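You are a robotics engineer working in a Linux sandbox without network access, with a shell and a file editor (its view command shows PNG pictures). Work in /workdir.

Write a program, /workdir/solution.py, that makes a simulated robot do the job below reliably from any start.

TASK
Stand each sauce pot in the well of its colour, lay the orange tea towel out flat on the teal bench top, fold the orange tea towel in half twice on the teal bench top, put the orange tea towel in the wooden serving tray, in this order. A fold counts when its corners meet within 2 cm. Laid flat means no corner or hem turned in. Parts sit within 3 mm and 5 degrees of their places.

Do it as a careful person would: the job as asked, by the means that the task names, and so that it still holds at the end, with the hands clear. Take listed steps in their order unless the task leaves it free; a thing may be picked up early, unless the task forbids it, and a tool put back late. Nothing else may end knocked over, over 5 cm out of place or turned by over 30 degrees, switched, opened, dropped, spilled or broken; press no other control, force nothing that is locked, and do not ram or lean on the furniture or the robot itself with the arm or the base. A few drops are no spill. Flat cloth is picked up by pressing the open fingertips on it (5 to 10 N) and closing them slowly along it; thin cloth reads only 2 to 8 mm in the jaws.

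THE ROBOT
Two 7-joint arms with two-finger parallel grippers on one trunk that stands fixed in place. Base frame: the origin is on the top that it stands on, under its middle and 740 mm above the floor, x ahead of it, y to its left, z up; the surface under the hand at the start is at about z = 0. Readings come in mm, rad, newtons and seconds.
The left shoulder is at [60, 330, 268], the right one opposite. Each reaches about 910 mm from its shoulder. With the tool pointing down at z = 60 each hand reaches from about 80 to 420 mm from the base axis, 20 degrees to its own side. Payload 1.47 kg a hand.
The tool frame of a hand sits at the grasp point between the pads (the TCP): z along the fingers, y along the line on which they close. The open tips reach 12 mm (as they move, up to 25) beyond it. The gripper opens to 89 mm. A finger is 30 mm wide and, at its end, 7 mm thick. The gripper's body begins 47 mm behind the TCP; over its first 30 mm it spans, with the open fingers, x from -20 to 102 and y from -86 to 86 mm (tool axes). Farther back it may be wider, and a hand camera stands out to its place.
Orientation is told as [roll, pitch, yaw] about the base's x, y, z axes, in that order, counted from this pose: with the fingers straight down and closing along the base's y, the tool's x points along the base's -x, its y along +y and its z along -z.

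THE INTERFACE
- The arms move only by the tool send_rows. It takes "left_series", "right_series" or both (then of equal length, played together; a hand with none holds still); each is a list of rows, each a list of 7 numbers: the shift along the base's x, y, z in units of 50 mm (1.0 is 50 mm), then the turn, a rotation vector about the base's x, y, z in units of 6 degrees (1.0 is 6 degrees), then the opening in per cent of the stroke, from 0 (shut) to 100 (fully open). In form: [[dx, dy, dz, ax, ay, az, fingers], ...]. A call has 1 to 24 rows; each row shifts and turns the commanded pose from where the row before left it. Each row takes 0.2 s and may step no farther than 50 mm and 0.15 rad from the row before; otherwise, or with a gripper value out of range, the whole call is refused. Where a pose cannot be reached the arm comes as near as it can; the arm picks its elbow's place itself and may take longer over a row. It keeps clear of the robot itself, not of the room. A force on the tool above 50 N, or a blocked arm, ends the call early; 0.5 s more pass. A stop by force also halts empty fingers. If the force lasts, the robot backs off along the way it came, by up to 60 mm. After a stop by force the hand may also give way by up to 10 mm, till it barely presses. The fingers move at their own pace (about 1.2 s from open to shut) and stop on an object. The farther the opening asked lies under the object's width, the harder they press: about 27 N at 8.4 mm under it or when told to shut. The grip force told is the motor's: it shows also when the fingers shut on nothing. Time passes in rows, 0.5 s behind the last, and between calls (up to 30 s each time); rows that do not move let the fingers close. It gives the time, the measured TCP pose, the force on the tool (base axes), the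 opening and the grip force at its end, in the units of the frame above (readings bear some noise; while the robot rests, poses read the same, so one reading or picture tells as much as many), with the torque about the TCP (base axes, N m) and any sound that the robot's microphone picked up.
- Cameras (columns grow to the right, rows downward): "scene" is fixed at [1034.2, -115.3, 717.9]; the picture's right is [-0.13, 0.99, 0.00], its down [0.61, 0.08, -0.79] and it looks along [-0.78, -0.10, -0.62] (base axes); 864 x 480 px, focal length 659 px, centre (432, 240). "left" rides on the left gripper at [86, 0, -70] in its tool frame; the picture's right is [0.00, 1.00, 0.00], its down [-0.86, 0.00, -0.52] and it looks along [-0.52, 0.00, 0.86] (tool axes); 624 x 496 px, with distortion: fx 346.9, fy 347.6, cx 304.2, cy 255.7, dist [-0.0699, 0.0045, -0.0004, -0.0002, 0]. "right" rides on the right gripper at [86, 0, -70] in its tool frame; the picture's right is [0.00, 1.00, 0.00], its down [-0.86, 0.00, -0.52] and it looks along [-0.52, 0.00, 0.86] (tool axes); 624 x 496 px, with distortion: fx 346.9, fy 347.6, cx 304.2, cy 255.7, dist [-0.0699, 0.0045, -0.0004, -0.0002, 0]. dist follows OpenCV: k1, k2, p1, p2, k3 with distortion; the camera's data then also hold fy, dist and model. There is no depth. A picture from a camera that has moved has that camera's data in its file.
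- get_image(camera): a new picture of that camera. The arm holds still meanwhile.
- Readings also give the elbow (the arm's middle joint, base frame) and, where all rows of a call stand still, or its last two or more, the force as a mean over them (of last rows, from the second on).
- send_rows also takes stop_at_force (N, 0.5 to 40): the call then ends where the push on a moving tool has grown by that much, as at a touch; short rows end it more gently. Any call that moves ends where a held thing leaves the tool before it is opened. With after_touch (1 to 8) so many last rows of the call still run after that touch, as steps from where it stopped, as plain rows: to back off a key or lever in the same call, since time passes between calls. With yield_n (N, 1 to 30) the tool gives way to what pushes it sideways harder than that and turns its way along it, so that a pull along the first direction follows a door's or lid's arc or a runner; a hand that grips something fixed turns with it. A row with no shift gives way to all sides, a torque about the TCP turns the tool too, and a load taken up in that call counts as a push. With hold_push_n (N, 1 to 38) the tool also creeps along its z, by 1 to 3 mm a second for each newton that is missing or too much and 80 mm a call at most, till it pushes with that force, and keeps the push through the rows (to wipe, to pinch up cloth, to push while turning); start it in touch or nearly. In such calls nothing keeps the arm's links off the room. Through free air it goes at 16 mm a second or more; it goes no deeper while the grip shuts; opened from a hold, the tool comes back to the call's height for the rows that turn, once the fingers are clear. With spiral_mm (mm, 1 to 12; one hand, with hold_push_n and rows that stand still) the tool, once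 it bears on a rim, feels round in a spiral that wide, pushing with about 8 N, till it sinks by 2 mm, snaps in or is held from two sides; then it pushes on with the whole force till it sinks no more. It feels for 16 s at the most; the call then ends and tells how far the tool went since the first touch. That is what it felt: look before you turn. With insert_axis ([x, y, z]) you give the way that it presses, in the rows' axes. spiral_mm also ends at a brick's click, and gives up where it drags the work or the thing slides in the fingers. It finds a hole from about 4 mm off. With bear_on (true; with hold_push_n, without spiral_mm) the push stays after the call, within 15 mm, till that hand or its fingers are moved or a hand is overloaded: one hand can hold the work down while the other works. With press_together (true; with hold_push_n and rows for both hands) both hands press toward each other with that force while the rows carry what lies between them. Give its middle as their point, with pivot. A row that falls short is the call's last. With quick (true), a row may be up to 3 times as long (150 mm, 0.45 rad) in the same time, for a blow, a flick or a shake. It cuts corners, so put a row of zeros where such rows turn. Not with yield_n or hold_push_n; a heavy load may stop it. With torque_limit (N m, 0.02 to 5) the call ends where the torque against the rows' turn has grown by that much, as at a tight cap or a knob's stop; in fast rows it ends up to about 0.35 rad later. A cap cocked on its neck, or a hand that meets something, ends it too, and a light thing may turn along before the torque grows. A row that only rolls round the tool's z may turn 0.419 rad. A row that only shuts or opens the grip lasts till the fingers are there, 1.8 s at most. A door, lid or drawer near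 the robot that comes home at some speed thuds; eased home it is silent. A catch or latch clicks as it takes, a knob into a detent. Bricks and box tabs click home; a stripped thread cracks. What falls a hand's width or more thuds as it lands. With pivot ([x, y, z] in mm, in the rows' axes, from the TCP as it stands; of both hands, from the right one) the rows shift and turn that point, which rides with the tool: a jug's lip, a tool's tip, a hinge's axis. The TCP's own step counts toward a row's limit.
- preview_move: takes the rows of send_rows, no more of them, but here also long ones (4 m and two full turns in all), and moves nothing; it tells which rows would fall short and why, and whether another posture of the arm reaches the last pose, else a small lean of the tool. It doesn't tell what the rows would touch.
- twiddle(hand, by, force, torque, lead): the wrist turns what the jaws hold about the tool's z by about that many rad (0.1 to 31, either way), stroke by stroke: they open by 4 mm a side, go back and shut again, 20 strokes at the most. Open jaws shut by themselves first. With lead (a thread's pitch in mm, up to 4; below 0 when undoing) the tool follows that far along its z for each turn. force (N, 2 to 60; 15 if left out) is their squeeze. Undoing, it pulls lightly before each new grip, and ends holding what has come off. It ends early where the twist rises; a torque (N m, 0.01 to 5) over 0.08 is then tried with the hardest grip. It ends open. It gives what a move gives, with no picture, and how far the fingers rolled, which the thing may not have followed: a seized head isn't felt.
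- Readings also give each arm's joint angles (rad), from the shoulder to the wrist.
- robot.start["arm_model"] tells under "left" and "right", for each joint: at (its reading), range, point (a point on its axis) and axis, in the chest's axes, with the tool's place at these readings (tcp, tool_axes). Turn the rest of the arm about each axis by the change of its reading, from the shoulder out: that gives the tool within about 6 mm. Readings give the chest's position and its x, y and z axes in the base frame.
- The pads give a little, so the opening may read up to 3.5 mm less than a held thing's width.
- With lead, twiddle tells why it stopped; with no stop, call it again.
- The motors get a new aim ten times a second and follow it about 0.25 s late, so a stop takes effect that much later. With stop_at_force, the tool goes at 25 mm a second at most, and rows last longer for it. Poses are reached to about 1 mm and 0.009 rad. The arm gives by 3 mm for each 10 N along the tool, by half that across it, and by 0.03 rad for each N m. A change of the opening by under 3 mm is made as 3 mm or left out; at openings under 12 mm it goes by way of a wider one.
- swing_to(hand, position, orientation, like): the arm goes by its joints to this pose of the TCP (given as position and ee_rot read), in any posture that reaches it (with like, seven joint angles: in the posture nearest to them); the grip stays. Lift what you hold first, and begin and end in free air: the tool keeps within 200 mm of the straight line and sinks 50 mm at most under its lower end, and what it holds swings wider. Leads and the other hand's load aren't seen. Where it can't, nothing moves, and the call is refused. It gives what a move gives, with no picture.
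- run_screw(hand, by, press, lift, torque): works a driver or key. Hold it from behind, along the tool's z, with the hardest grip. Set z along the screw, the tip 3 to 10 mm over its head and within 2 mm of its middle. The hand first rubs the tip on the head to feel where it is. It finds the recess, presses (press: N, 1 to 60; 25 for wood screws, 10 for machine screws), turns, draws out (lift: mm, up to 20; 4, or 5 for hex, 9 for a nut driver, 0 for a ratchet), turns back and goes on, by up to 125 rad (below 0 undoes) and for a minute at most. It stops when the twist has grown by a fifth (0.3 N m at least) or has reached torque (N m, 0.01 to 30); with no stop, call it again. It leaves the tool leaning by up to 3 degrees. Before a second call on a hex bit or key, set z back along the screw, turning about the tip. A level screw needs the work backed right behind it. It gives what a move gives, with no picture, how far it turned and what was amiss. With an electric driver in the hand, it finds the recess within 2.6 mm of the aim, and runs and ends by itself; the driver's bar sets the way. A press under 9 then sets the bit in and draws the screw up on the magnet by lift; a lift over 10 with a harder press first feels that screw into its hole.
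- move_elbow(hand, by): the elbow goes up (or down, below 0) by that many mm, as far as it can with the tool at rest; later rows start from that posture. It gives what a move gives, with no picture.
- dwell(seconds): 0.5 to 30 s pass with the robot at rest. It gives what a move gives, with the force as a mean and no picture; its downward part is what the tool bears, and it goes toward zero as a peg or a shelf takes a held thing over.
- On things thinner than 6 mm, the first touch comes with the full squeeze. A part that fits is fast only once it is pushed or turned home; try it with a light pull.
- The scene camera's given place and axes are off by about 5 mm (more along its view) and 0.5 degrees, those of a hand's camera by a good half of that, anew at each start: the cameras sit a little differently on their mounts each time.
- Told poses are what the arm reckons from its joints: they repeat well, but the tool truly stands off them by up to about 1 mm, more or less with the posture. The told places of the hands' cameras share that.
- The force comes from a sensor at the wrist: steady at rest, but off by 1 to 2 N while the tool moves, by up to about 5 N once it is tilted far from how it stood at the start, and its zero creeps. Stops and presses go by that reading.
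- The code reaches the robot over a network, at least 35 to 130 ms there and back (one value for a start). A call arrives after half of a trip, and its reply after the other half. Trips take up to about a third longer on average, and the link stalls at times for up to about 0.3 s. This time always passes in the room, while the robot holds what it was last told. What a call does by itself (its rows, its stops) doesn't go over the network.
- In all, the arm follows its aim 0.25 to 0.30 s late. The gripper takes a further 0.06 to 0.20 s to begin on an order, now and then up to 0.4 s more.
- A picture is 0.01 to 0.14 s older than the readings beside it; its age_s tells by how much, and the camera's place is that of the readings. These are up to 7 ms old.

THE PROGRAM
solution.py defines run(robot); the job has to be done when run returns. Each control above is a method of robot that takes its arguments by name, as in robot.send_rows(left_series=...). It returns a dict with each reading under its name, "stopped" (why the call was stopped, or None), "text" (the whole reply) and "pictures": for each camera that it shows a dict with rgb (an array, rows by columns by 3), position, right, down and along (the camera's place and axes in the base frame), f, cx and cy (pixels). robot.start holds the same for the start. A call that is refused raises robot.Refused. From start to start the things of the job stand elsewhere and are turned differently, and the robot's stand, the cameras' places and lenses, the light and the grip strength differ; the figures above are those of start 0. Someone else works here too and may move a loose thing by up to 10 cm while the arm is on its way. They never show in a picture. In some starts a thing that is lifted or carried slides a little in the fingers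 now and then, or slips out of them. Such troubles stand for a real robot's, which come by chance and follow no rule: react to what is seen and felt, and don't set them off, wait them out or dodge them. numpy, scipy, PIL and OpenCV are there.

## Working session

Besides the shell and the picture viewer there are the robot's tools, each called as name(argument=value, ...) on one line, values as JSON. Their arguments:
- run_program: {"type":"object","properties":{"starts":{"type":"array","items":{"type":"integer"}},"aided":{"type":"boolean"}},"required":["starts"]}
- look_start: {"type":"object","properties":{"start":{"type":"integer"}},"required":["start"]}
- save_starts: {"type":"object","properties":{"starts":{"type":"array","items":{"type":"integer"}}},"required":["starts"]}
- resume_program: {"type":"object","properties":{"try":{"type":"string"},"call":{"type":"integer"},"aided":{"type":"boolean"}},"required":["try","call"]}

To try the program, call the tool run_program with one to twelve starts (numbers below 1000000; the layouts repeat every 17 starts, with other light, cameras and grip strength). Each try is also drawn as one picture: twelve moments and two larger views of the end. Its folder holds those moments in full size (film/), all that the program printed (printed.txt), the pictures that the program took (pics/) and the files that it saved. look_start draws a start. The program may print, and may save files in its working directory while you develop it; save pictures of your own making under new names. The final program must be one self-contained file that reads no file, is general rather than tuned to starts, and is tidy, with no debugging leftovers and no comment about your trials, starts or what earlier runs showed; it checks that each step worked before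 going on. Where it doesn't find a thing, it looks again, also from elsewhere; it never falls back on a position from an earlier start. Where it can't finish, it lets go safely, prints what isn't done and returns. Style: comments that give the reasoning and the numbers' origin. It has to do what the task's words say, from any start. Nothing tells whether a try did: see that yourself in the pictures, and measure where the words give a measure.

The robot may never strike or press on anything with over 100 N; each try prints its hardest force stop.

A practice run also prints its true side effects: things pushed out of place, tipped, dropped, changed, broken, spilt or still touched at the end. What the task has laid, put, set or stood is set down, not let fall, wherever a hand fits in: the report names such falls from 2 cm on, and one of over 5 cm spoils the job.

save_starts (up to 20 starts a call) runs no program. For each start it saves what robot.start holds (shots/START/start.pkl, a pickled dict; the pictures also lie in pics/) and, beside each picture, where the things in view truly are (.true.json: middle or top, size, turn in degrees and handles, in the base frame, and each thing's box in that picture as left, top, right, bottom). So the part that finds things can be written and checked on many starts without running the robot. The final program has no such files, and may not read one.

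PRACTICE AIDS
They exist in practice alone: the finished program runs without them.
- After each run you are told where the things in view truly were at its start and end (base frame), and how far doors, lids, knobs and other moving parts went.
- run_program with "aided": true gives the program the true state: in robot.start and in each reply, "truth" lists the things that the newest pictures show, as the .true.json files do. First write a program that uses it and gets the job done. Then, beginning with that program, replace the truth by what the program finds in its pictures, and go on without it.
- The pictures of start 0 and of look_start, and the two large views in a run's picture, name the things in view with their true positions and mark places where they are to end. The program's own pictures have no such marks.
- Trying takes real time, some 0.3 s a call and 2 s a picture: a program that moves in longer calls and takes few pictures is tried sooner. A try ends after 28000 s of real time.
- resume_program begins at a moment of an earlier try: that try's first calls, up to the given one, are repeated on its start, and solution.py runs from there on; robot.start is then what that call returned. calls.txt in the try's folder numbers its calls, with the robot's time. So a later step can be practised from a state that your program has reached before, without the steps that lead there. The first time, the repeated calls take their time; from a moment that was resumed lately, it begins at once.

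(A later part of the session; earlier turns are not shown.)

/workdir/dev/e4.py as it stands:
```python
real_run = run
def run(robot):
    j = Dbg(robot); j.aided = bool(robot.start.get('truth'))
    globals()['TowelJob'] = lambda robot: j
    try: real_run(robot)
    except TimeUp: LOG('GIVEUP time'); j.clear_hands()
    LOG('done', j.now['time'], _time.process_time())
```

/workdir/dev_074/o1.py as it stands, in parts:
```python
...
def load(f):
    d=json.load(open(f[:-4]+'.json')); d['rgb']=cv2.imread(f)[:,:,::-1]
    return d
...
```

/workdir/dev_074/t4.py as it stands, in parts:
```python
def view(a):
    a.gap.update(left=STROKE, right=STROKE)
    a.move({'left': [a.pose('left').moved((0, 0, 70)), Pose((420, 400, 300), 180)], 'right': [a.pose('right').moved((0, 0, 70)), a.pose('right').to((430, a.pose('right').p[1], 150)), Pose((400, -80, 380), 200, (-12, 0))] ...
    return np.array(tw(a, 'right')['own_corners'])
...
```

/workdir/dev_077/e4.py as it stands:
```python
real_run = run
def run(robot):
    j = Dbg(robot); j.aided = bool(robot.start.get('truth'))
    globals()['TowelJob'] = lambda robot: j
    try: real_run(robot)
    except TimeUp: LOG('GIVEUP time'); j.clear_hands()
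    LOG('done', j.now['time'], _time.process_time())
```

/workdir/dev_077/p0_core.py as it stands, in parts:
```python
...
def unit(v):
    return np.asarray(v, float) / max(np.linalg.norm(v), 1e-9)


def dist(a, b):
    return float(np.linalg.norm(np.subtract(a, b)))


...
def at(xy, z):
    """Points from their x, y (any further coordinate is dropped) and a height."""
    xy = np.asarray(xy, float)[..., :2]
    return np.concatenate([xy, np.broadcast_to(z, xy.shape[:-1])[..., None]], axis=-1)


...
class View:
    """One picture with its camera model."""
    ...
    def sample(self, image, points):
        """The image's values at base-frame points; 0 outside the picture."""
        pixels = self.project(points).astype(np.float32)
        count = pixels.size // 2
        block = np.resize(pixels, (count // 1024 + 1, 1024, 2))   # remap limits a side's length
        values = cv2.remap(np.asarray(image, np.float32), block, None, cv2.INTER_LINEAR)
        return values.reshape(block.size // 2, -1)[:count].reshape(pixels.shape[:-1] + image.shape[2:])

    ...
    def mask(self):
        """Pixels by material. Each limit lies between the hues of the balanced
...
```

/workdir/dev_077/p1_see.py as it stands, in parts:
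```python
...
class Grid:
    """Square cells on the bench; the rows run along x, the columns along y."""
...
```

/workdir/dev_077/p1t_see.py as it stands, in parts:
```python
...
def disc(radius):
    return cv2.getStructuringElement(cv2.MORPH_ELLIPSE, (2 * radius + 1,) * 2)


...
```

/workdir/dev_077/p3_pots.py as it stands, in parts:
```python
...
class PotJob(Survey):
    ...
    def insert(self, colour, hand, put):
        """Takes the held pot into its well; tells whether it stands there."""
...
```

View /workdir/v/a.png

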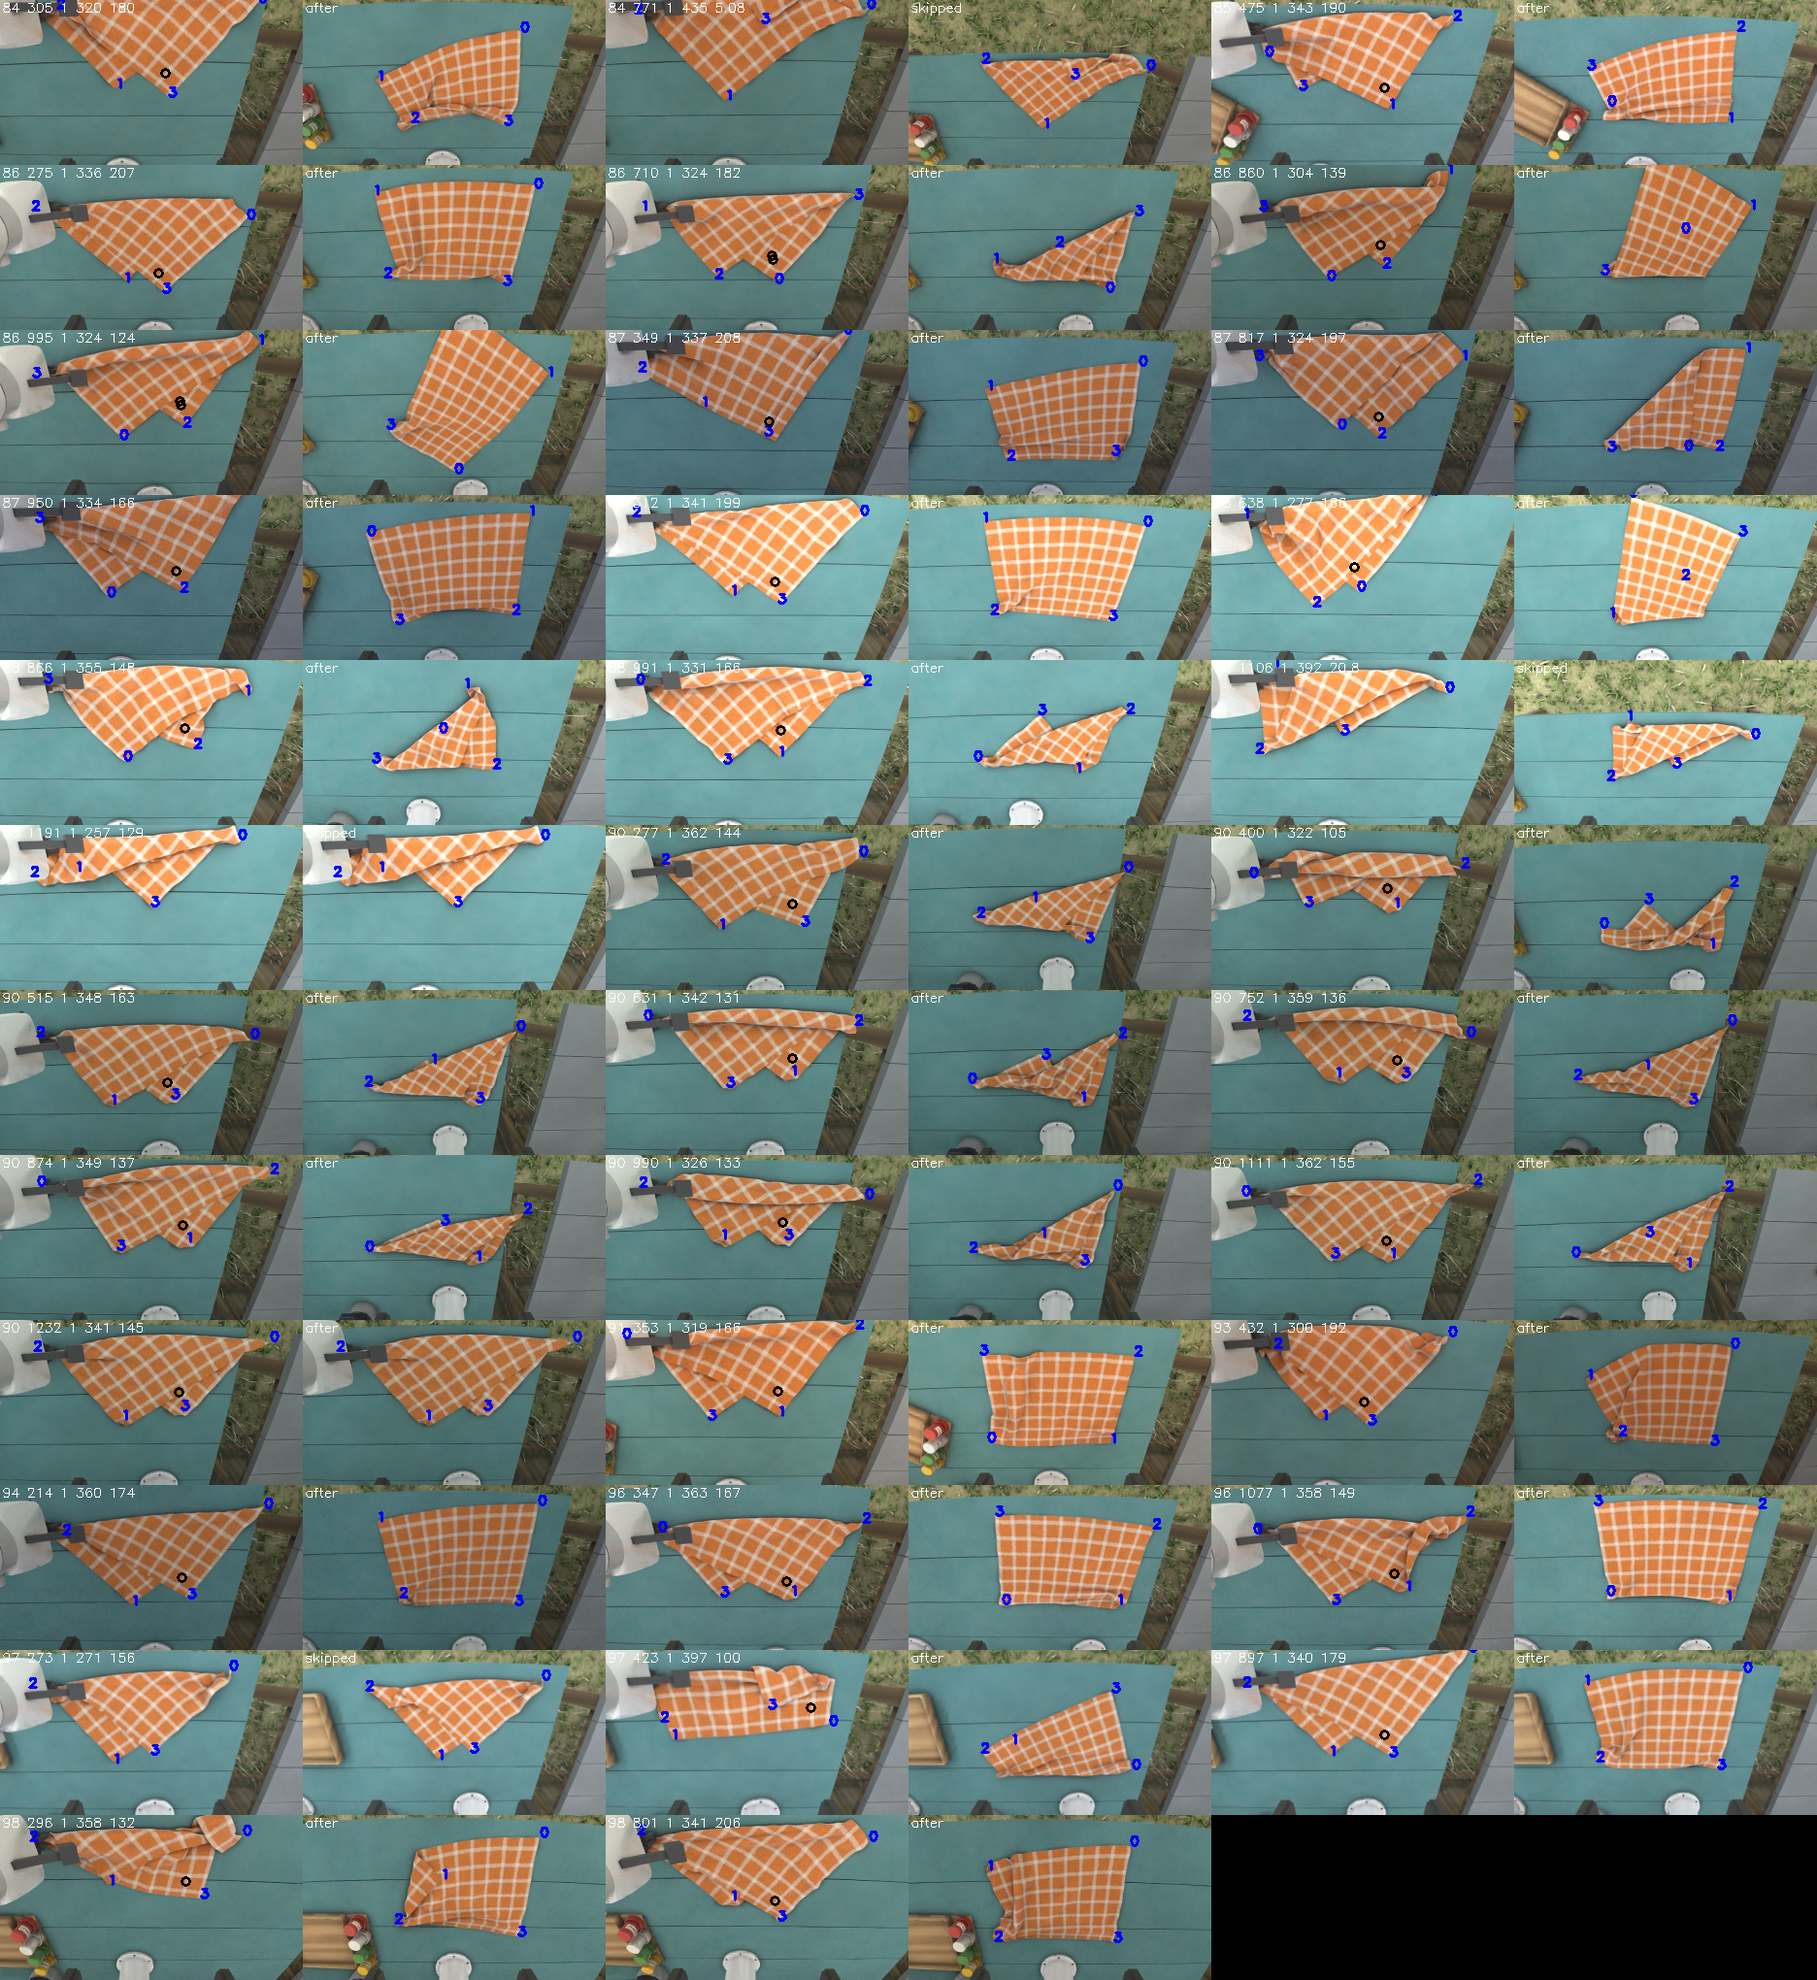

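```bash
cd /workdir; cat dev/o1.py | head -20; cat > dev/cv1.py <<'EOF'
import sys,glob,re; sys.path.insert(0,'/workdir/dev')
from o1 import *
def slant(view, a, b, back):
    axes = np.array([unit(b - a), back])
    places = at(a + Grid((0.2 * dist(a, b), 45), (0.8 * dist(a, b), 180), 2.0).xy @ axes, 3.0)
    pale = view.sample(view.pale, places).clip(0.5, 0.9)
    cloth = ndimage.binary_erosion(ndimage.binary_closing(view.sample(view.mask["orange"], places) > 0.5, disc(5)), disc(3))
    slope = (ndimage.gaussian_filter(pale, 1.5, (1, 0)) + 1j * ndimage.gaussian_filter(pale, 1.5, (0, 1)))[cloth]
    return float((np.abs(slope) ** 2 * np.sin(4 * np.angle(slope))).sum() / ((np.abs(slope) ** 2).sum() + 1e-3)), cloth.mean()
for d in sorted(glob.glob('/workdir/runs/%s*'%sys.argv[1])):
    L=open(d+'/log.txt').read().split('\n')
    F=sorted((f for f in glob.glob(d+'/pics/*.png') if '/000_' not in f),key=lambda f:int(f.split('/')[-1].split('_')[0]))
    for i,l in enumerate(L):
        if l.startswith('KEEP') and L[i-1].startswith('  pic'):
            way=int(l.split()[1]); p=L[i-1]
            f=F[int(re.search(r'#(\d+)',p).group(1))-1]; v=View(load(f))
            C=np.array(json.loads(re.search(r'(\[\[.*?\]\])',p).group(1)),float)[:,:2]
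            a,b=C[C[:,1].argmax()],C[C[:,1].argmin()]; x=(a[0]+b[0])/2-way*10; a=np.array([x,a[1]]); b=np.array([x,b[1]])
            e=next(k for k in range(i,len(L)) if L[k].startswith(('STATE','GIVEUP','done'))); q=max(k for k in range(e) if L[k].startswith('  pic '))
            K=any(x.startswith('FLATTEN next') for x in L[i:e])
            print(d[-2:],p.split()[4],way,l.split()[2],'%.2f %.2f'%slant(v,a,b,np.array([-way,0.])),'K' if K else '-',L[q].split()[5])
EOF
python3 dev/cv1.py 077; python3 dev/cv1.py 074
```

```text
import sys, json, numpy as np, cv2, time
sys.path.insert(0,'/workdir/dev'); from mont import mont
exec(''.join(open('/workdir/dev/'+f).read() for f in ('p0_core.py','p1_see.py','p1t_see.py')))
_s=open('/workdir/dev/p4_towel.py').read(); HEM_IN,END_IN=40.,45.
import textwrap; exec(textwrap.dedent(_s[_s.index('    def hem_spots'):_s.index('    def hands_at')]))
BENCH=rectangle(np.array([200.,-100]),0,np.array([700,1400])); FAR=Tray((300,2000),0)
def load(f):
    d=json.load(open(f[:-4]+'.json')); d['rgb']=cv2.imread(f)[:,:,::-1]
    return d
def draw(f, cell=1.3, half=(190,270), bench=BENCH, tray=FAR):
    v=View(load(f)); o=Outline(v,bench,tray); draw.o=o
    mid=o.box[0] if o.found else np.array([350,-300.])
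    g=Grid(mid-half,mid+half,cell)
    im=(v.sample(v.colour,at(g.xy,2)).clip(0,1)*255).astype(np.uint8)[:,:,::-1].copy()
    px=lambda p:tuple(int(round(c)) for c in g.index(p)[::-1])
    draw.px=px
    if o.found:
        for p,fr in zip(o.points[::2],o.free[::2]):
            c,r=px(p)
            if 0<=r<im.shape[0] and 0<=c<im.shape[1]: im[r,c]=(0,255,0) if fr else (255,0,255)
84 305 1 False 0.13 0.49 K (0.687
84 771 1 False -0.21 0.36 - (0.492
85 475 1 False 0.46 0.31 K (0.762
86 275 1 False 0.11 0.44 K (0.859
86 710 1 False -0.02 0.48 K (0.386
86 860 1 False -0.25 0.54 K (0.678
86 995 1 False -0.06 0.39 K (0.853
87 349 1 False 0.47 0.46 K (0.876
87 817 1 False 0.07 0.39 K (0.565
87 950 1 False 0.19 0.54 K (0.881
88 312 1 False 0.23 0.51 K (0.906
88 638 1 False -0.03 0.58 K (0.736
88 758 1 False 0.08 0.25 - (0.529
88 866 1 False -0.09 0.32 K (0.407
88 991 1 False -0.04 0.42 K (0.384
88 1106 1 False 0.00 0.00 - (0.379
88 1191 1 False 0.20 0.02 - (0.308
90 277 1 False 0.06 0.36 K (0.396
90 400 1 False 0.19 0.02 K (0.355
90 515 1 False -0.18 0.46 K (0.39
90 631 1 False -0.11 0.28 K (0.377
90 752 1 False 0.12 0.19 K (0.412
90 874 1 False -0.13 0.40 K (0.339
90 990 1 False -0.19 0.16 K (0.34
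90 1111 1 False 0.01 0.46 K (0.399
90 1232 1 False -0.19 0.48 K (0.489
91 353 1 False 0.18 0.50 K (0.884
93 432 1 False 0.08 0.45 K (0.786
94 214 1 False 0.23 0.55 K (0.888
96 347 1 False 0.33 0.50 K (0.863
96 1077 1 False 0.07 0.48 K (0.899
97 273 1 False -0.10 0.48 - (0.464
97 423 1 False 0.00 0.00 K (0.648
97 897 1 False 0.26 0.56 K (0.872
98 296 1 False 0.25 0.21 K (0.71
98 801 1 False 0.21 0.51 K (0.819
68 834 -1 False 0.00 0.00 - (0.254
68 906 -1 False -0.25 0.33 K (0.679
72 604 -1 False 0.00 0.00 K (0.311
73 271 -1 False 0.40 0.38 K (0.808
73 844 -1 False -0.26 0.33 - (0.583
73 916 -1 True -0.14 0.47 K (0.865
73 959 1 False 0.27 0.54 K (0.865
74 756 -1 False -0.30 0.31 - (0.525
74 1193 -1 False 0.18 0.59 - (0.532
77 283 -1 False -0.35 0.36 - (0.621
77 468 -1 False -0.39 0.22 - (0.501
77 651 -1 True -0.12 0.47 K (0.91
77 691 1 False 0.18 0.42 K (0.91
78 658 -1 False 0.35 0.35 K (0.737
78 838 -1 False 0.13 0.51 K (0.805
79 303 -1 True -0.22 0.49 K (0.896
79 338 1 False 0.14 0.43 K (0.896
79 520 -1 False -0.40 0.40 - (0.578
79 732 -1 False -0.23 0.28 - (0.54
79 906 -1 False -0.08 0.56 - (0.537
79 981 -1 False 0.08 0.50 K (0.292
79 1088 -1 False -0.04 0.41 K (0.42
80 359 -1 False 0.06 0.44 - (0.524
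80 430 -1 False 0.02 0.48 K (0.698
80 855 -1 False 0.36 0.54 K (0.797
81 389 -1 False 0.26 0.43 K (0.686
81 566 -1 False -0.23 0.03 K (0.372
81 686 -1 True 0.04 0.33 K (0.963
81 725 1 False 0.03 0.34 K (0.963
81 1008 -1 False -0.11 0.27 K (0.786
83 305 -1 False 0.47 0.33 K (0.447
83 605 -1 False 0.25 0.38 K (0.91
```

```bash
cd /workdir; wc -l dev/p*.py dev/dbg.py dev/e4.py; sed -n 1,420p dev/p4_towel.py
```

```text
   361 dev/p0_core.py
   264 dev/p1_see.py
   242 dev/p1t_see.py
   263 dev/p2_room.py
   545 dev/p3_pots.py
  1149 dev/p4_towel.py
    21 dev/pk.py
    16 dev/pl.py
    14 dev/pt.py
    22 dev/pv.py
    29 dev/pv2.py
    22 dev/pv3.py
    19 dev/pv4.py
    74 dev/dbg.py
     7 dev/e4.py
  3048 total


# ------------------------------------------------------------ handling cloth

AHEAD = np.array([1.0, 0.0])
PINCH_GAP = 40.0
# A pinch leaves a lasting kink in an edge that it takes along. So a hem is pinched a
# whole gap inside, and three finger half-widths from its end.
HEM_IN, END_IN = 40.0, 45.0


def dip_of(pose, way):
    """The angle by which the finger that is ahead along `way` stands lower than the other."""
    return pose.lean[1] * (-1 if way @ direction(pose.yaw + 90) > 0 else 1)


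def dipped(pose, place, gap, way, dip):
    """The hand turned to that dip, with its lower fingertip at the height of `place`."""
    pose = Pose(place, pose.yaw, (pose.lean[0], dip_of(Pose(place, pose.yaw, (0, dip)), way)))
    return pose.moved((gap / 2 + 7) * abs(np.sin(np.radians(dip))) * UP - tip_length(gap) * pose.axes[:, 2])


def edge_dip(gap, drop):
    """The roll that keeps one fingertip so much lower than the other, up to 10 degrees."""
    return min(10.0, np.degrees(np.arcsin(min(1.0, drop / (gap + 7)))))


class ClothHands(PotJob):
    """Pinching, lifting and laying. The lead hand is the one on the towel's side of
    the bench, the aid is the other. Places are those of the fingertips."""

    lead = None

    def choose_sides(self):
        if not self.heap:
            self.survey()
        if not self.heap:
            raise GiveUp("the towel was not found")
        self.lead = "right" if self.heap[0][1] < self.tray.middle[1] else "left"
        self.aid = other(self.lead)
        self.side = np.array([0.0, np.sign(self.shoulder[self.lead][1])])
        self.yaw = heading(-self.side)   # both hands close across the towel's length
        self.last_seen, self.heap = np.array(self.heap[0][:2]), []   # no longer a thing to keep off
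        self.front = self.bench[:, 0].max() - 5   # the x of the bench's front edge; its outline reads 5 mm large
        self.middle = self.work_area()

    def tips(self, hand):
        pose = self.pose(hand)
        return pose.p + tip_length(self.opening(hand)) * pose.axes[:, 2]

    def tips_allowed(self, hand, place):
        """The robot keeps a hand 190 mm from the other arm's shoulder, and off its own foot."""
        return (dist(place[:2], self.shoulder[other(hand)][:2]) > (200 if place[2] > 130 else 188)
                and dist(place[:2], self.shoulder[hand][:2]) > 135)

    def tips_at(self, hand, place, yaw, gap=0.0, drift=70.0):
        """The pose with the fingertips there that leans least, from or toward the shoulder.
        Two hands on one cloth cannot stop to swivel, so an elbow needs room to `drift`."""
        if not self.tips_allowed(hand, place):
            return None
        outward = direction(self.bearing(hand, place))
        best, least = None, np.inf
        for lean in sorted(range(-44, 57, 4), key=abs):
            if abs(lean) >= least:
                break
            pose = Pose.leaning(np.zeros(3), yaw, lean * outward)
            # Near the bench, a leaning hand rises till its lowest corner is clear.
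            low = min(place[2], 6.0) + np.abs(np.sin(np.radians(pose.lean))) @ (15, gap / 2 + 7)
            pose = pose.to(at(place, max(place[2], low)) - tip_length(gap) * pose.axes[:, 2])
            cost = abs(lean) + max(0.0, REAR_PLANNED + drift - self.rear(hand, pose)) / 2
            if cost < least and self.in_reach(hand, pose):
                best, least = pose, cost
        return best

    def pinch_pose(self, hand, place, yaw, gap=PINCH_GAP, floor=0.0):
        """The hand just over the cloth, in reach also 65 mm higher. It may lean a little,
        but only about the line on which it closes, so that both tips press alike."""
        for lean in (0, -7, 7, -14, 14, -21, 21) if self.tips_allowed(hand, at(place, 0)) else ():
            pose = Pose(np.zeros(3), yaw, (lean, 0))
            pose = pose.to(at(place, floor + 10) - tip_length(gap) * pose.axes[:, 2])
            room = self.room_in_tray(pose, gap) if floor else self.clearance(pose, gap)
            if self.in_reach(hand, pose) and self.in_reach(hand, pose.moved(65 * UP)) and room > 3:
                return pose
        return None

    def either_way(self, hand, place, yaw, gap=PINCH_GAP, floor=0.0):
        """The same for a pinch on its own, where a half turn of the hand makes no difference."""
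        poses = filter(None, (self.pinch_pose(hand, place, yaw + turn, gap, floor) for turn in (0, 180)))
        return min(poses, key=lambda p: abs(p.lean[0]), default=None)

    def work_area(self):
        """The middle of the best place for the flat towel: inside the bench, clear of
        the tray and the arms' feet, and in easy reach of both hands."""
        def cramp(middle):
            flat = rectangle(middle, 0, np.array([SHORT, LONG]))
            start = middle + 160 * AHEAD
            swept = np.concatenate([np.linspace(p - LONG / 2 * self.side, p + LONG / 2 * self.side, 9)
                                    for p in np.linspace(start, middle - SHORT / 2 * AHEAD, 5)])
            margins = (depth_in(self.bench, flat).min() + 20, self.room_at(at(swept, 5)),
                       self.room_at(at([middle - 255 * self.side], 5)) + 15,   # for the hand that folds
                       depth_in(self.bench, start) + 25, depth_in(self.bench, middle + 260 * self.side) + 20)
            return sum(max(0.0, 55 - m) ** 2 for m in margins) / 40

        def strain(middle):
            points = [at(middle + x * AHEAD, z) for x, z in ((180, 260), (-130, 5), (-145, 260), (140, 5))]
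            goals = [(hand, point + at(s * self.side, 0)) for point in points
                     for hand, s in ((self.aid, -170), (self.lead, 155), (self.lead, 250))]
            goals += [(hand, at(middle + s * self.side + x * AHEAD, z)) for x in (-110, 110) for z in (5, 70)
                      for hand, s in ((self.aid, -160), (self.lead, 160))]
            goals += [(self.lead, at(middle + x * AHEAD, 5)) for x in (-70, 70)]
            poses = [self.tips_at(hand, place, self.yaw) for hand, place in goals]
            return sum(60 if p is None else np.linalg.norm(p.lean) / (4 if p.p[2] < 150 else 8) for p in poses)

        places = [p for p in self.bench_places(15.0) if p[0] > 280 and -30 < p @ self.side < 520
                  and depth_in(self.bench, p) > SHORT / 2]
        costs = np.array([cramp(p) for p in places])
        best, least = None, np.inf
        for k in np.argsort(costs):
            if costs[k] >= least:
                break
            total = costs[k] + strain(places[k])
            best, least = (places[k], total) if total < least else (best, least)
        if best is None:
            raise GiveUp("no room was found to spread the towel")
        LOG("area", 1, best, least, cramp(best))
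        return best

    def tip_poses(self, paths):
        """Poses that take the fingertips through way points, given for each hand as
        (place, yaw); None if one of them is out of reach."""
        here = {h: np.r_[self.tips(h), self.pose(h).yaw] for h in paths}
        poses = {h: [] for h in paths}
        for goals in zip(*paths.values()):
            there = {h: np.r_[p, self.unwound(h, Pose(p, yaw)).yaw] for h, (p, yaw) in zip(paths, goals)}
            # The lean that keeps a pose in reach changes along the way.
            count = int(max(dist(here[h], there[h]) for h in paths) / 70) + 1
            for h in paths:
                poses[h] += [self.tips_at(h, x[:3], x[3], self.gap[h]) for x in np.linspace(here[h], there[h], count + 1)[1:]]
            here = there
        return poses if all(map(all, poses.values())) else None

    def go(self, paths, step=48.0, **options):
        """Moves the fingertips through such way points; tells whether they got there. An
        elbow is not swivelled while the cloth may be taut between the hands."""
        poses = self.tip_poses(paths)
        if poses is None:
            LOG("   UNREACHABLE", [(h, [p for p, _ in path]) for h, path in paths.items()])
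            return False
        for hand in poses:
            if not self.has_cloth(other(hand)):
                self.prepare(hand, poses[hand])
        return not self.move(poses, step, **options) and all(self.off(h, poses[h][-1]) < 15 for h in poses)

    def haul(self, paths, step=48.0):
        """The same with cloth in the hands; tells also whether they still have it."""
        return self.go(paths, step) and all(map(self.has_cloth, paths))

    def shifted(self, hands, *steps):
        """Way points for these hands alike, from (shift along the bench, height) pairs."""
        return {h: [(at(self.tips(h)[:2] + shift, z), self.pose(h).yaw) for shift, z in steps] for h in hands}

    def lift(self, hands, z, step=30.0):
        return self.go({h: [(at(self.tips(h), max(z, self.tips(h)[2])), self.pose(h).yaw)] for h in hands}, step)

    def has_cloth(self, hand):
        return self.gap[hand] == 0 and self.opening(hand) > 1.2   # one layer reads 2.5 mm

    def stand_off(self, hand):
        """Takes an empty hand just out of the towel's space, toward its own side."""
        outward = self.side if hand == self.lead else -self.side
        place = at((420, self.last_seen[1]) + 370 * outward, 230)
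        if (self.tips(hand) - place)[:2] @ outward < -20:
            self.gap[hand] = PINCH_GAP
            goal = self.tips_at(hand, place, self.yaw, PINCH_GAP)
            if goal is None or not self.travel(hand, goal):
                self.park(hand)

    def see_from(self, hand, place, distance, yaw=180.0, z=2.0):
        """The towel's outline from above that place; by default with the picture's long
        side along the towel's length."""
        self.gap[hand] = STROKE
        for turn, lean in itertools.product((0, 20, -20, 45, -45), (0, 12, -12, -24, -36)):
            twist = wrap(yaw + turn - self.bearing(hand, place) - 180)
            pose = self.viewpoint(hand, at(place, z), distance, twist, lean)
            if self.in_reach(hand, pose) and self.clearance(pose, STROKE) > 10 and self.travel(hand, pose):
                return self.outline_now(hand, z)
        self.park(hand)
        return None

    def outline_now(self, hand, z=2.0):
        seen = Outline(self.look(hand), self.bench, self.tray, z)
        LOG("  pic", "#%d" % self.pics, hand, "t", self.now["time"], seen.found and (seen.share, seen.box, seen.spans.min(1), seen.spans.max(1), seen.cuts, seen.free.mean()), TRUE(self, "towel"))
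        return seen if seen.found else None

    def see_towel(self, distance=480.0, z=2.0):
        """The whole towel; it is looked for again if it is not, or only partly, in view."""
        seen = None
        for attempt in range(3):
            self.stand_off(self.aid)
            seen = self.see_from(self.lead, self.last_seen, distance + 30 * attempt, z=z)
            if seen is not None:
                moved, self.last_seen = dist(seen.middle, self.last_seen), seen.middle
                if seen.free.mean() > 0.8 and moved < 70 or moved < 25:
                    return seen
            elif attempt < 2:
                self.survey()
                self.choose_sides()
        if seen is None:
            raise GiveUp("the towel was not found")
        return seen

    def come_down(self, poses, gap, seen=None):
        """Takes the hands to these poses from above. Just before, a look tells whether
        the towel still lies as it was `seen`, since someone may have moved it."""
        self.gap.update(dict.fromkeys(poses, gap))
        if not all(pose and self.travel(h, pose.moved(65 * UP)) for h, pose in poses.items()):
            LOG("   no come_down", [(h, p and p.p) for h, p in poses.items()])
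            return False
        if seen is not None and not seen.still_fits(self.look(list(poses)[-1])):
            LOG("   MOVED")
            return False
        return not self.move(poses, 20.0)

    def rub(self, hands, push, way, *steps):
        """Presses the tips down with that force, which takes a second, and keeps it through
        the steps. Each is (run along `way`, gap, dip, count of rows)."""
        series = {}
        for hand in hands:
            here = self.pose(hand)
            states = [np.array([0.0, self.gap[hand], dip_of(here, way)])] * 6
            for run, gap, dip, count in steps:
                states += list(np.linspace(states[-1], (states[-1][0] + run, gap, dip), count + 1)[1:])
            poses = [dipped(here, at(run * way, 0), gap, way, dip) for run, gap, dip in states]
            series[hand] = [row(a, b, state[1]) for a, b, state in zip(poses, poses[1:], states[1:])]
            self.gap[hand] = states[-1][1]
        return not self.send(series, hold_push_n=push)

    def close_on(self, hands, way=AHEAD, steps=((0.0, 0.0, 0.0, 4),), push=7.0):
        """Presses the open tips on the cloth and closes them slowly along it. Tells whether
        each hand then has cloth; if not, all let go."""
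        self.rub(hands, push, way, *steps)
        LOG("  pinch", [(h, self.tips(h), self.pose(h).yaw, self.opening(h)) for h in hands], self.now["time"])
        # Rows count from the arm's aim, which under a push lies up to 0.7 mm a newton too deep.
        self.move({h: self.pose(h).moved(0.8 * push * UP) for h in hands})
        caught = all(map(self.has_cloth, hands))
        if not caught:
            self.release(hands)
        return caught

    def pinch(self, poses, seen=None):
        return self.come_down(poses, PINCH_GAP, seen) and self.close_on(poses)

    def release(self, hands, slide=(0.0, 0.0), gap=44.0):
        """Opens the fingers, strokes the pinched ridge out along `slide`, and lifts."""
        if any(self.gap[h] == 0 for h in hands):
            self.grip(dict.fromkeys(hands, gap))
        if np.any(slide):
            any(self.go(self.shifted(hands, (part * slide, 7)), 16.0) for part in (1.0, 0.5))
        if not self.lift(hands, 85.0, 40.0):
            self.move({h: self.pose(h).moved(-50 * self.pose(h).axes[:, 2]) for h in hands}, 40.0)

    def unroll(self, pins, way, yaw, drop):
        """Strokes out an edge that lies curled up. One fingertip pins the cloth behind the curl,
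        so that nothing is dragged. The other, higher by `drop`, strokes along `way` as the hand
        opens, and at last presses the edge down, which lasts."""
        gaps, poses = np.linspace(12.0, STROKE, 14), {}
        for hand, pin in pins.items():
            spot = pin + gaps[0] / 2 * way
            pose = self.pinch_pose(hand, spot, yaw, gaps[0])
            poses[hand] = pose and dipped(pose, at(spot, 12), gaps[0], -way, edge_dip(gaps[0], drop))
        if self.come_down(poses, gaps[0]):
            steps = [((b - a) / 2, b, -edge_dip(b, drop), 1) for a, b in zip(gaps, gaps[1:])]
            self.rub(pins, 7.0, way, *steps, (0.0, STROKE, 0.5, 3), (0.0, STROKE, 0.5, 3))
        self.release(pins)

    def drop_all(self):
        """Lowers whatever cloth the hands hold, if they can in the work area, and lets go."""
        held = [h for h in HANDS if self.gap[h] == 0]
        if not held:
            return
        if any(self.has_cloth(h) and self.tips(h)[2] > 45 for h in held):
            shift = at(self.middle - np.mean([self.tips(h)[:2] for h in held], axis=0), 0)
            self.go({h: [(self.tips(h) + shift, self.pose(h).yaw)] for h in held})
        low = [h for h in held if self.has_cloth(h) and self.tips(h)[2] > 20]
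        if low and self.room_at(np.array([at(self.tips(h), 18) for h in low])) > 25:
            self.go(self.shifted(low, (0.0, 18)), 30.0)
        self.release(held, gap=60.0)


# ------------------------------------------------------ laying the towel flat

def flaws(seen):
    """What the towel lacks to lie flat, in mm: of its length, its width and each corner.
    Flat cloth measures up to 11 mm under its size, more on a single line where a hem has a
    kink, and its corners up to 9 mm rounded; the least that turns in is about 15 mm."""
    narrowest = np.sort(seen.spans, axis=1)[:, :2] + (22, 12)
    return np.r_[(LONG, SHORT) - narrowest.min(axis=1), seen.cuts - 10].clip(0)


def overhang(seen):
    """How far the towel has to move to lie well on the bench."""
    return max(0.0, 8 - depth_in(seen.region, seen.frame).min())


class Flatten(ClothHands):
    """Lifted near both ends of a long hem, the towel hangs flat and can be laid flat. In
    a heap these corners are not to be seen, so gravity finds them: the end that trails
    last is a corner, the end that trails last from a corner is the opposite one, and when
    the towel is laid from these two the other two stick out."""

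    def __init__(self, robot):
        super().__init__(robot)
        self.chance = np.random.default_rng(0)   # so that a repeated try differs a little
        self.trailed = False   # the towel lies as it was trailed, its best end toward the aid
        self.lays = []         # the directions in which it has been laid from a hem since then
        self.tidied = []       # the flaws worked on since it was last laid
        self.shares = []       # and how much of it lay open before each

    def tip_pose(self, hand, tip, gap=PINCH_GAP):
        """The hand over a tip, closing as nearly across it as may be; else None."""
        yaw = heading(tip.spot - tip.place)
        if hand == self.aid:
            yaw = self.yaw + np.clip(wrap(yaw + 180 - self.yaw), -50, 50)
        return next(filter(None, (self.either_way(hand, tip.spot, yaw + turn, gap)
                                  for turn in (0, 25, -25, 50, -50, 75, -75))), None)

    def best_end(self, seen, likely):
        """Of the ends that the lead hand can pinch, the way to the one that sticks out most.
        One that shows a corner's stripes counts for more, as does one toward `likely`."""
        def merit(way):
            tip = seen.tip(way)
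            if self.tip_pose(self.lead, tip) is None:
                return -np.inf
            return (dist(tip.place, seen.middle) + 90 * tip.corner + 30 * tip.plain + 60 * way @ likely
                    + self.chance.uniform(0, 25))

        return max(direction(np.arange(0.0, 360.0, 20.0)), key=merit)

    def take_end(self, hand, seen, way):
        """Pinches the towel across the end that lies farthest along `way`. The height of a
        heap is not known, so the hand looks again from close by, and feels for the cloth.
        If it catches nothing, it tries wider."""
        tip = seen.tip(way)
        low = self.tip_pose(hand, tip)
        self.gap[hand] = PINCH_GAP
        hovers = [low.moved(-height * low.axes[:, 2]) for height in (130, 100, 65)] if low else []
        seen = any(self.in_reach(hand, pose) and self.travel(hand, pose) for pose in hovers) and self.outline_now(hand)
        if not seen:
            return False
        LOG("  end", hand, tip, seen.tip(way, tip.place))
        tip = seen.tip(way, tip.place)
        for gap in (PINCH_GAP, 72.0) if tip.plain or hand == self.lead else ():
            low, self.gap[hand] = self.tip_pose(hand, tip, gap), gap
            if low is None or not self.travel(hand, low.moved(65 * UP)):
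                break
            self.move({hand: low.moved(30 * UP)}, 25.0)
            self.move({hand: low}, 6.0, stop_at_force=6.0)
            if self.close_on([hand], steps=[(0.0, 0.0, 0.0, int(gap / 10))]):
                return True
        return False

    def trail(self):
        """The lead hand lifts the towel clear, over the aid's end of the work area, and
        lays most of it out toward its own side."""
        hand, middle = self.lead, self.middle
        start, turned = middle - 240 * self.side, self.yaw - 60 * self.side[1]
        self.last_seen = start
        self.stand_off(self.aid)
        self.last_seen = middle + 60 * self.side
        via = (self.tips(hand)[:2] + start) / 2
        via[0] = max(via[0], middle[0])
        return (self.lift([hand], 60.0) and self.has_cloth(hand)
                and self.haul({hand: [(at(via, 400), turned), (at(start, 480), turned)]})
                and self.haul({hand: [(at(middle + 195 * self.side, 165), self.yaw)]}, 35.0))

    def spread(self, way, reach, beyond, to_edge=False):
        """Lifts the towel with both hands, draws it taut between them and drags it along `way`:
        1 is away from the robot, -1 toward it. The cloth hangs 220 mm, and its lower hem lands
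        tucked under unless it is then dragged on for some 50 mm. The hands stop 42 mm up and
        about `reach` past the middle, with room to go `beyond`. Tells whether both still have it."""
        middle, forward = self.middle, way * AHEAD
        span = dist(*(self.tips(h)[:2] for h in HANDS))
        offset = {self.aid: -np.clip(span / 2, 155, 178)}
        offset[self.lead] = offset[self.aid] + np.clip(span - 20, 215, 330)

        def both(points):
            return {h: [(p + at(offset[h] * self.side, 0), self.yaw) for p in points] for h in HANDS}

        if not (self.lift(HANDS, 50.0, 25.0) and self.haul(both([at(middle, 300)]), 35.0)):
            return False
        # Opposite corners lie 488 mm apart, and each is held some 25 mm in.
        self.go({self.lead: [(at(middle + (offset[self.aid] + 448) * self.side, 300), self.yaw)]}, 10.0, stop_at_force=3.0)
        offset[self.lead] = offset[self.aid] + (self.tips(self.lead) - self.tips(self.aid))[:2] @ self.side - 4
        LOG("  span", offset[self.lead] - offset[self.aid], way, [self.opening(h) for h in HANDS], self.now["time"])
        self.go(self.shifted([self.lead], (-35 * self.side, 300)))   # slack for the swivels
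        self.last_seen, self.tidied, self.shares = middle, [], []
        lates, margin = (range(-150, 1, 15), -25) if to_edge else (range(-30, 91, 15), 32)
        for late, short in sorted(itertools.product(lates, range(0, 91, 15)), key=lambda o: abs(o[0]) + 1.1 * o[1]):
            end = middle + (reach + late) * forward
            path = [at(end - (270 - short) * forward, z) for z in (275, 240)] + [at(end, 42)]
            last = at(end + beyond * forward, 5)
            hanging = np.linspace(path[1] - at(LONG / 2 * self.side, 0), path[1] + at(LONG / 2 * self.side, 0), 21)
            poses = depth_in(self.bench, last) > margin and self.room_at(hanging) > -15 and self.tip_poses(both(path + [last]))
            # Two hands that lean toward each other meet at their wrists.
            if poses and all(dist(*(p.p - 247 * p.axes[:, 2] for p in pair)) > 195 for pair in zip(*poses.values())):
                for hand in HANDS:
                    self.prepare(hand, poses[hand])
                if self.reaches(self.tip_poses(both(path))):
                    LOG("  lay", late, short)
                    return self.haul(both(path[:1]), 35.0) and self.haul(both(path[1:]), 28.0)
        return False

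    def drag(self, hands, way, run, gap):
        """Drags the cloth under the leading fingertips, which press with 4 N, as far of that
        run as the hands can go; meanwhile they open to that gap."""
        def possible(run):
            ends = {h: self.pose(h).moved(at(run * way, 0)) for h in hands}
            return all(self.tips_allowed(h, p.p) and self.in_reach(h, p) and self.clearance(p, gap) > 5
                       and depth_in(self.bench, self.tips(h)[:2] + (run + gap / 2) * way) > 12 for h, p in ends.items())
```

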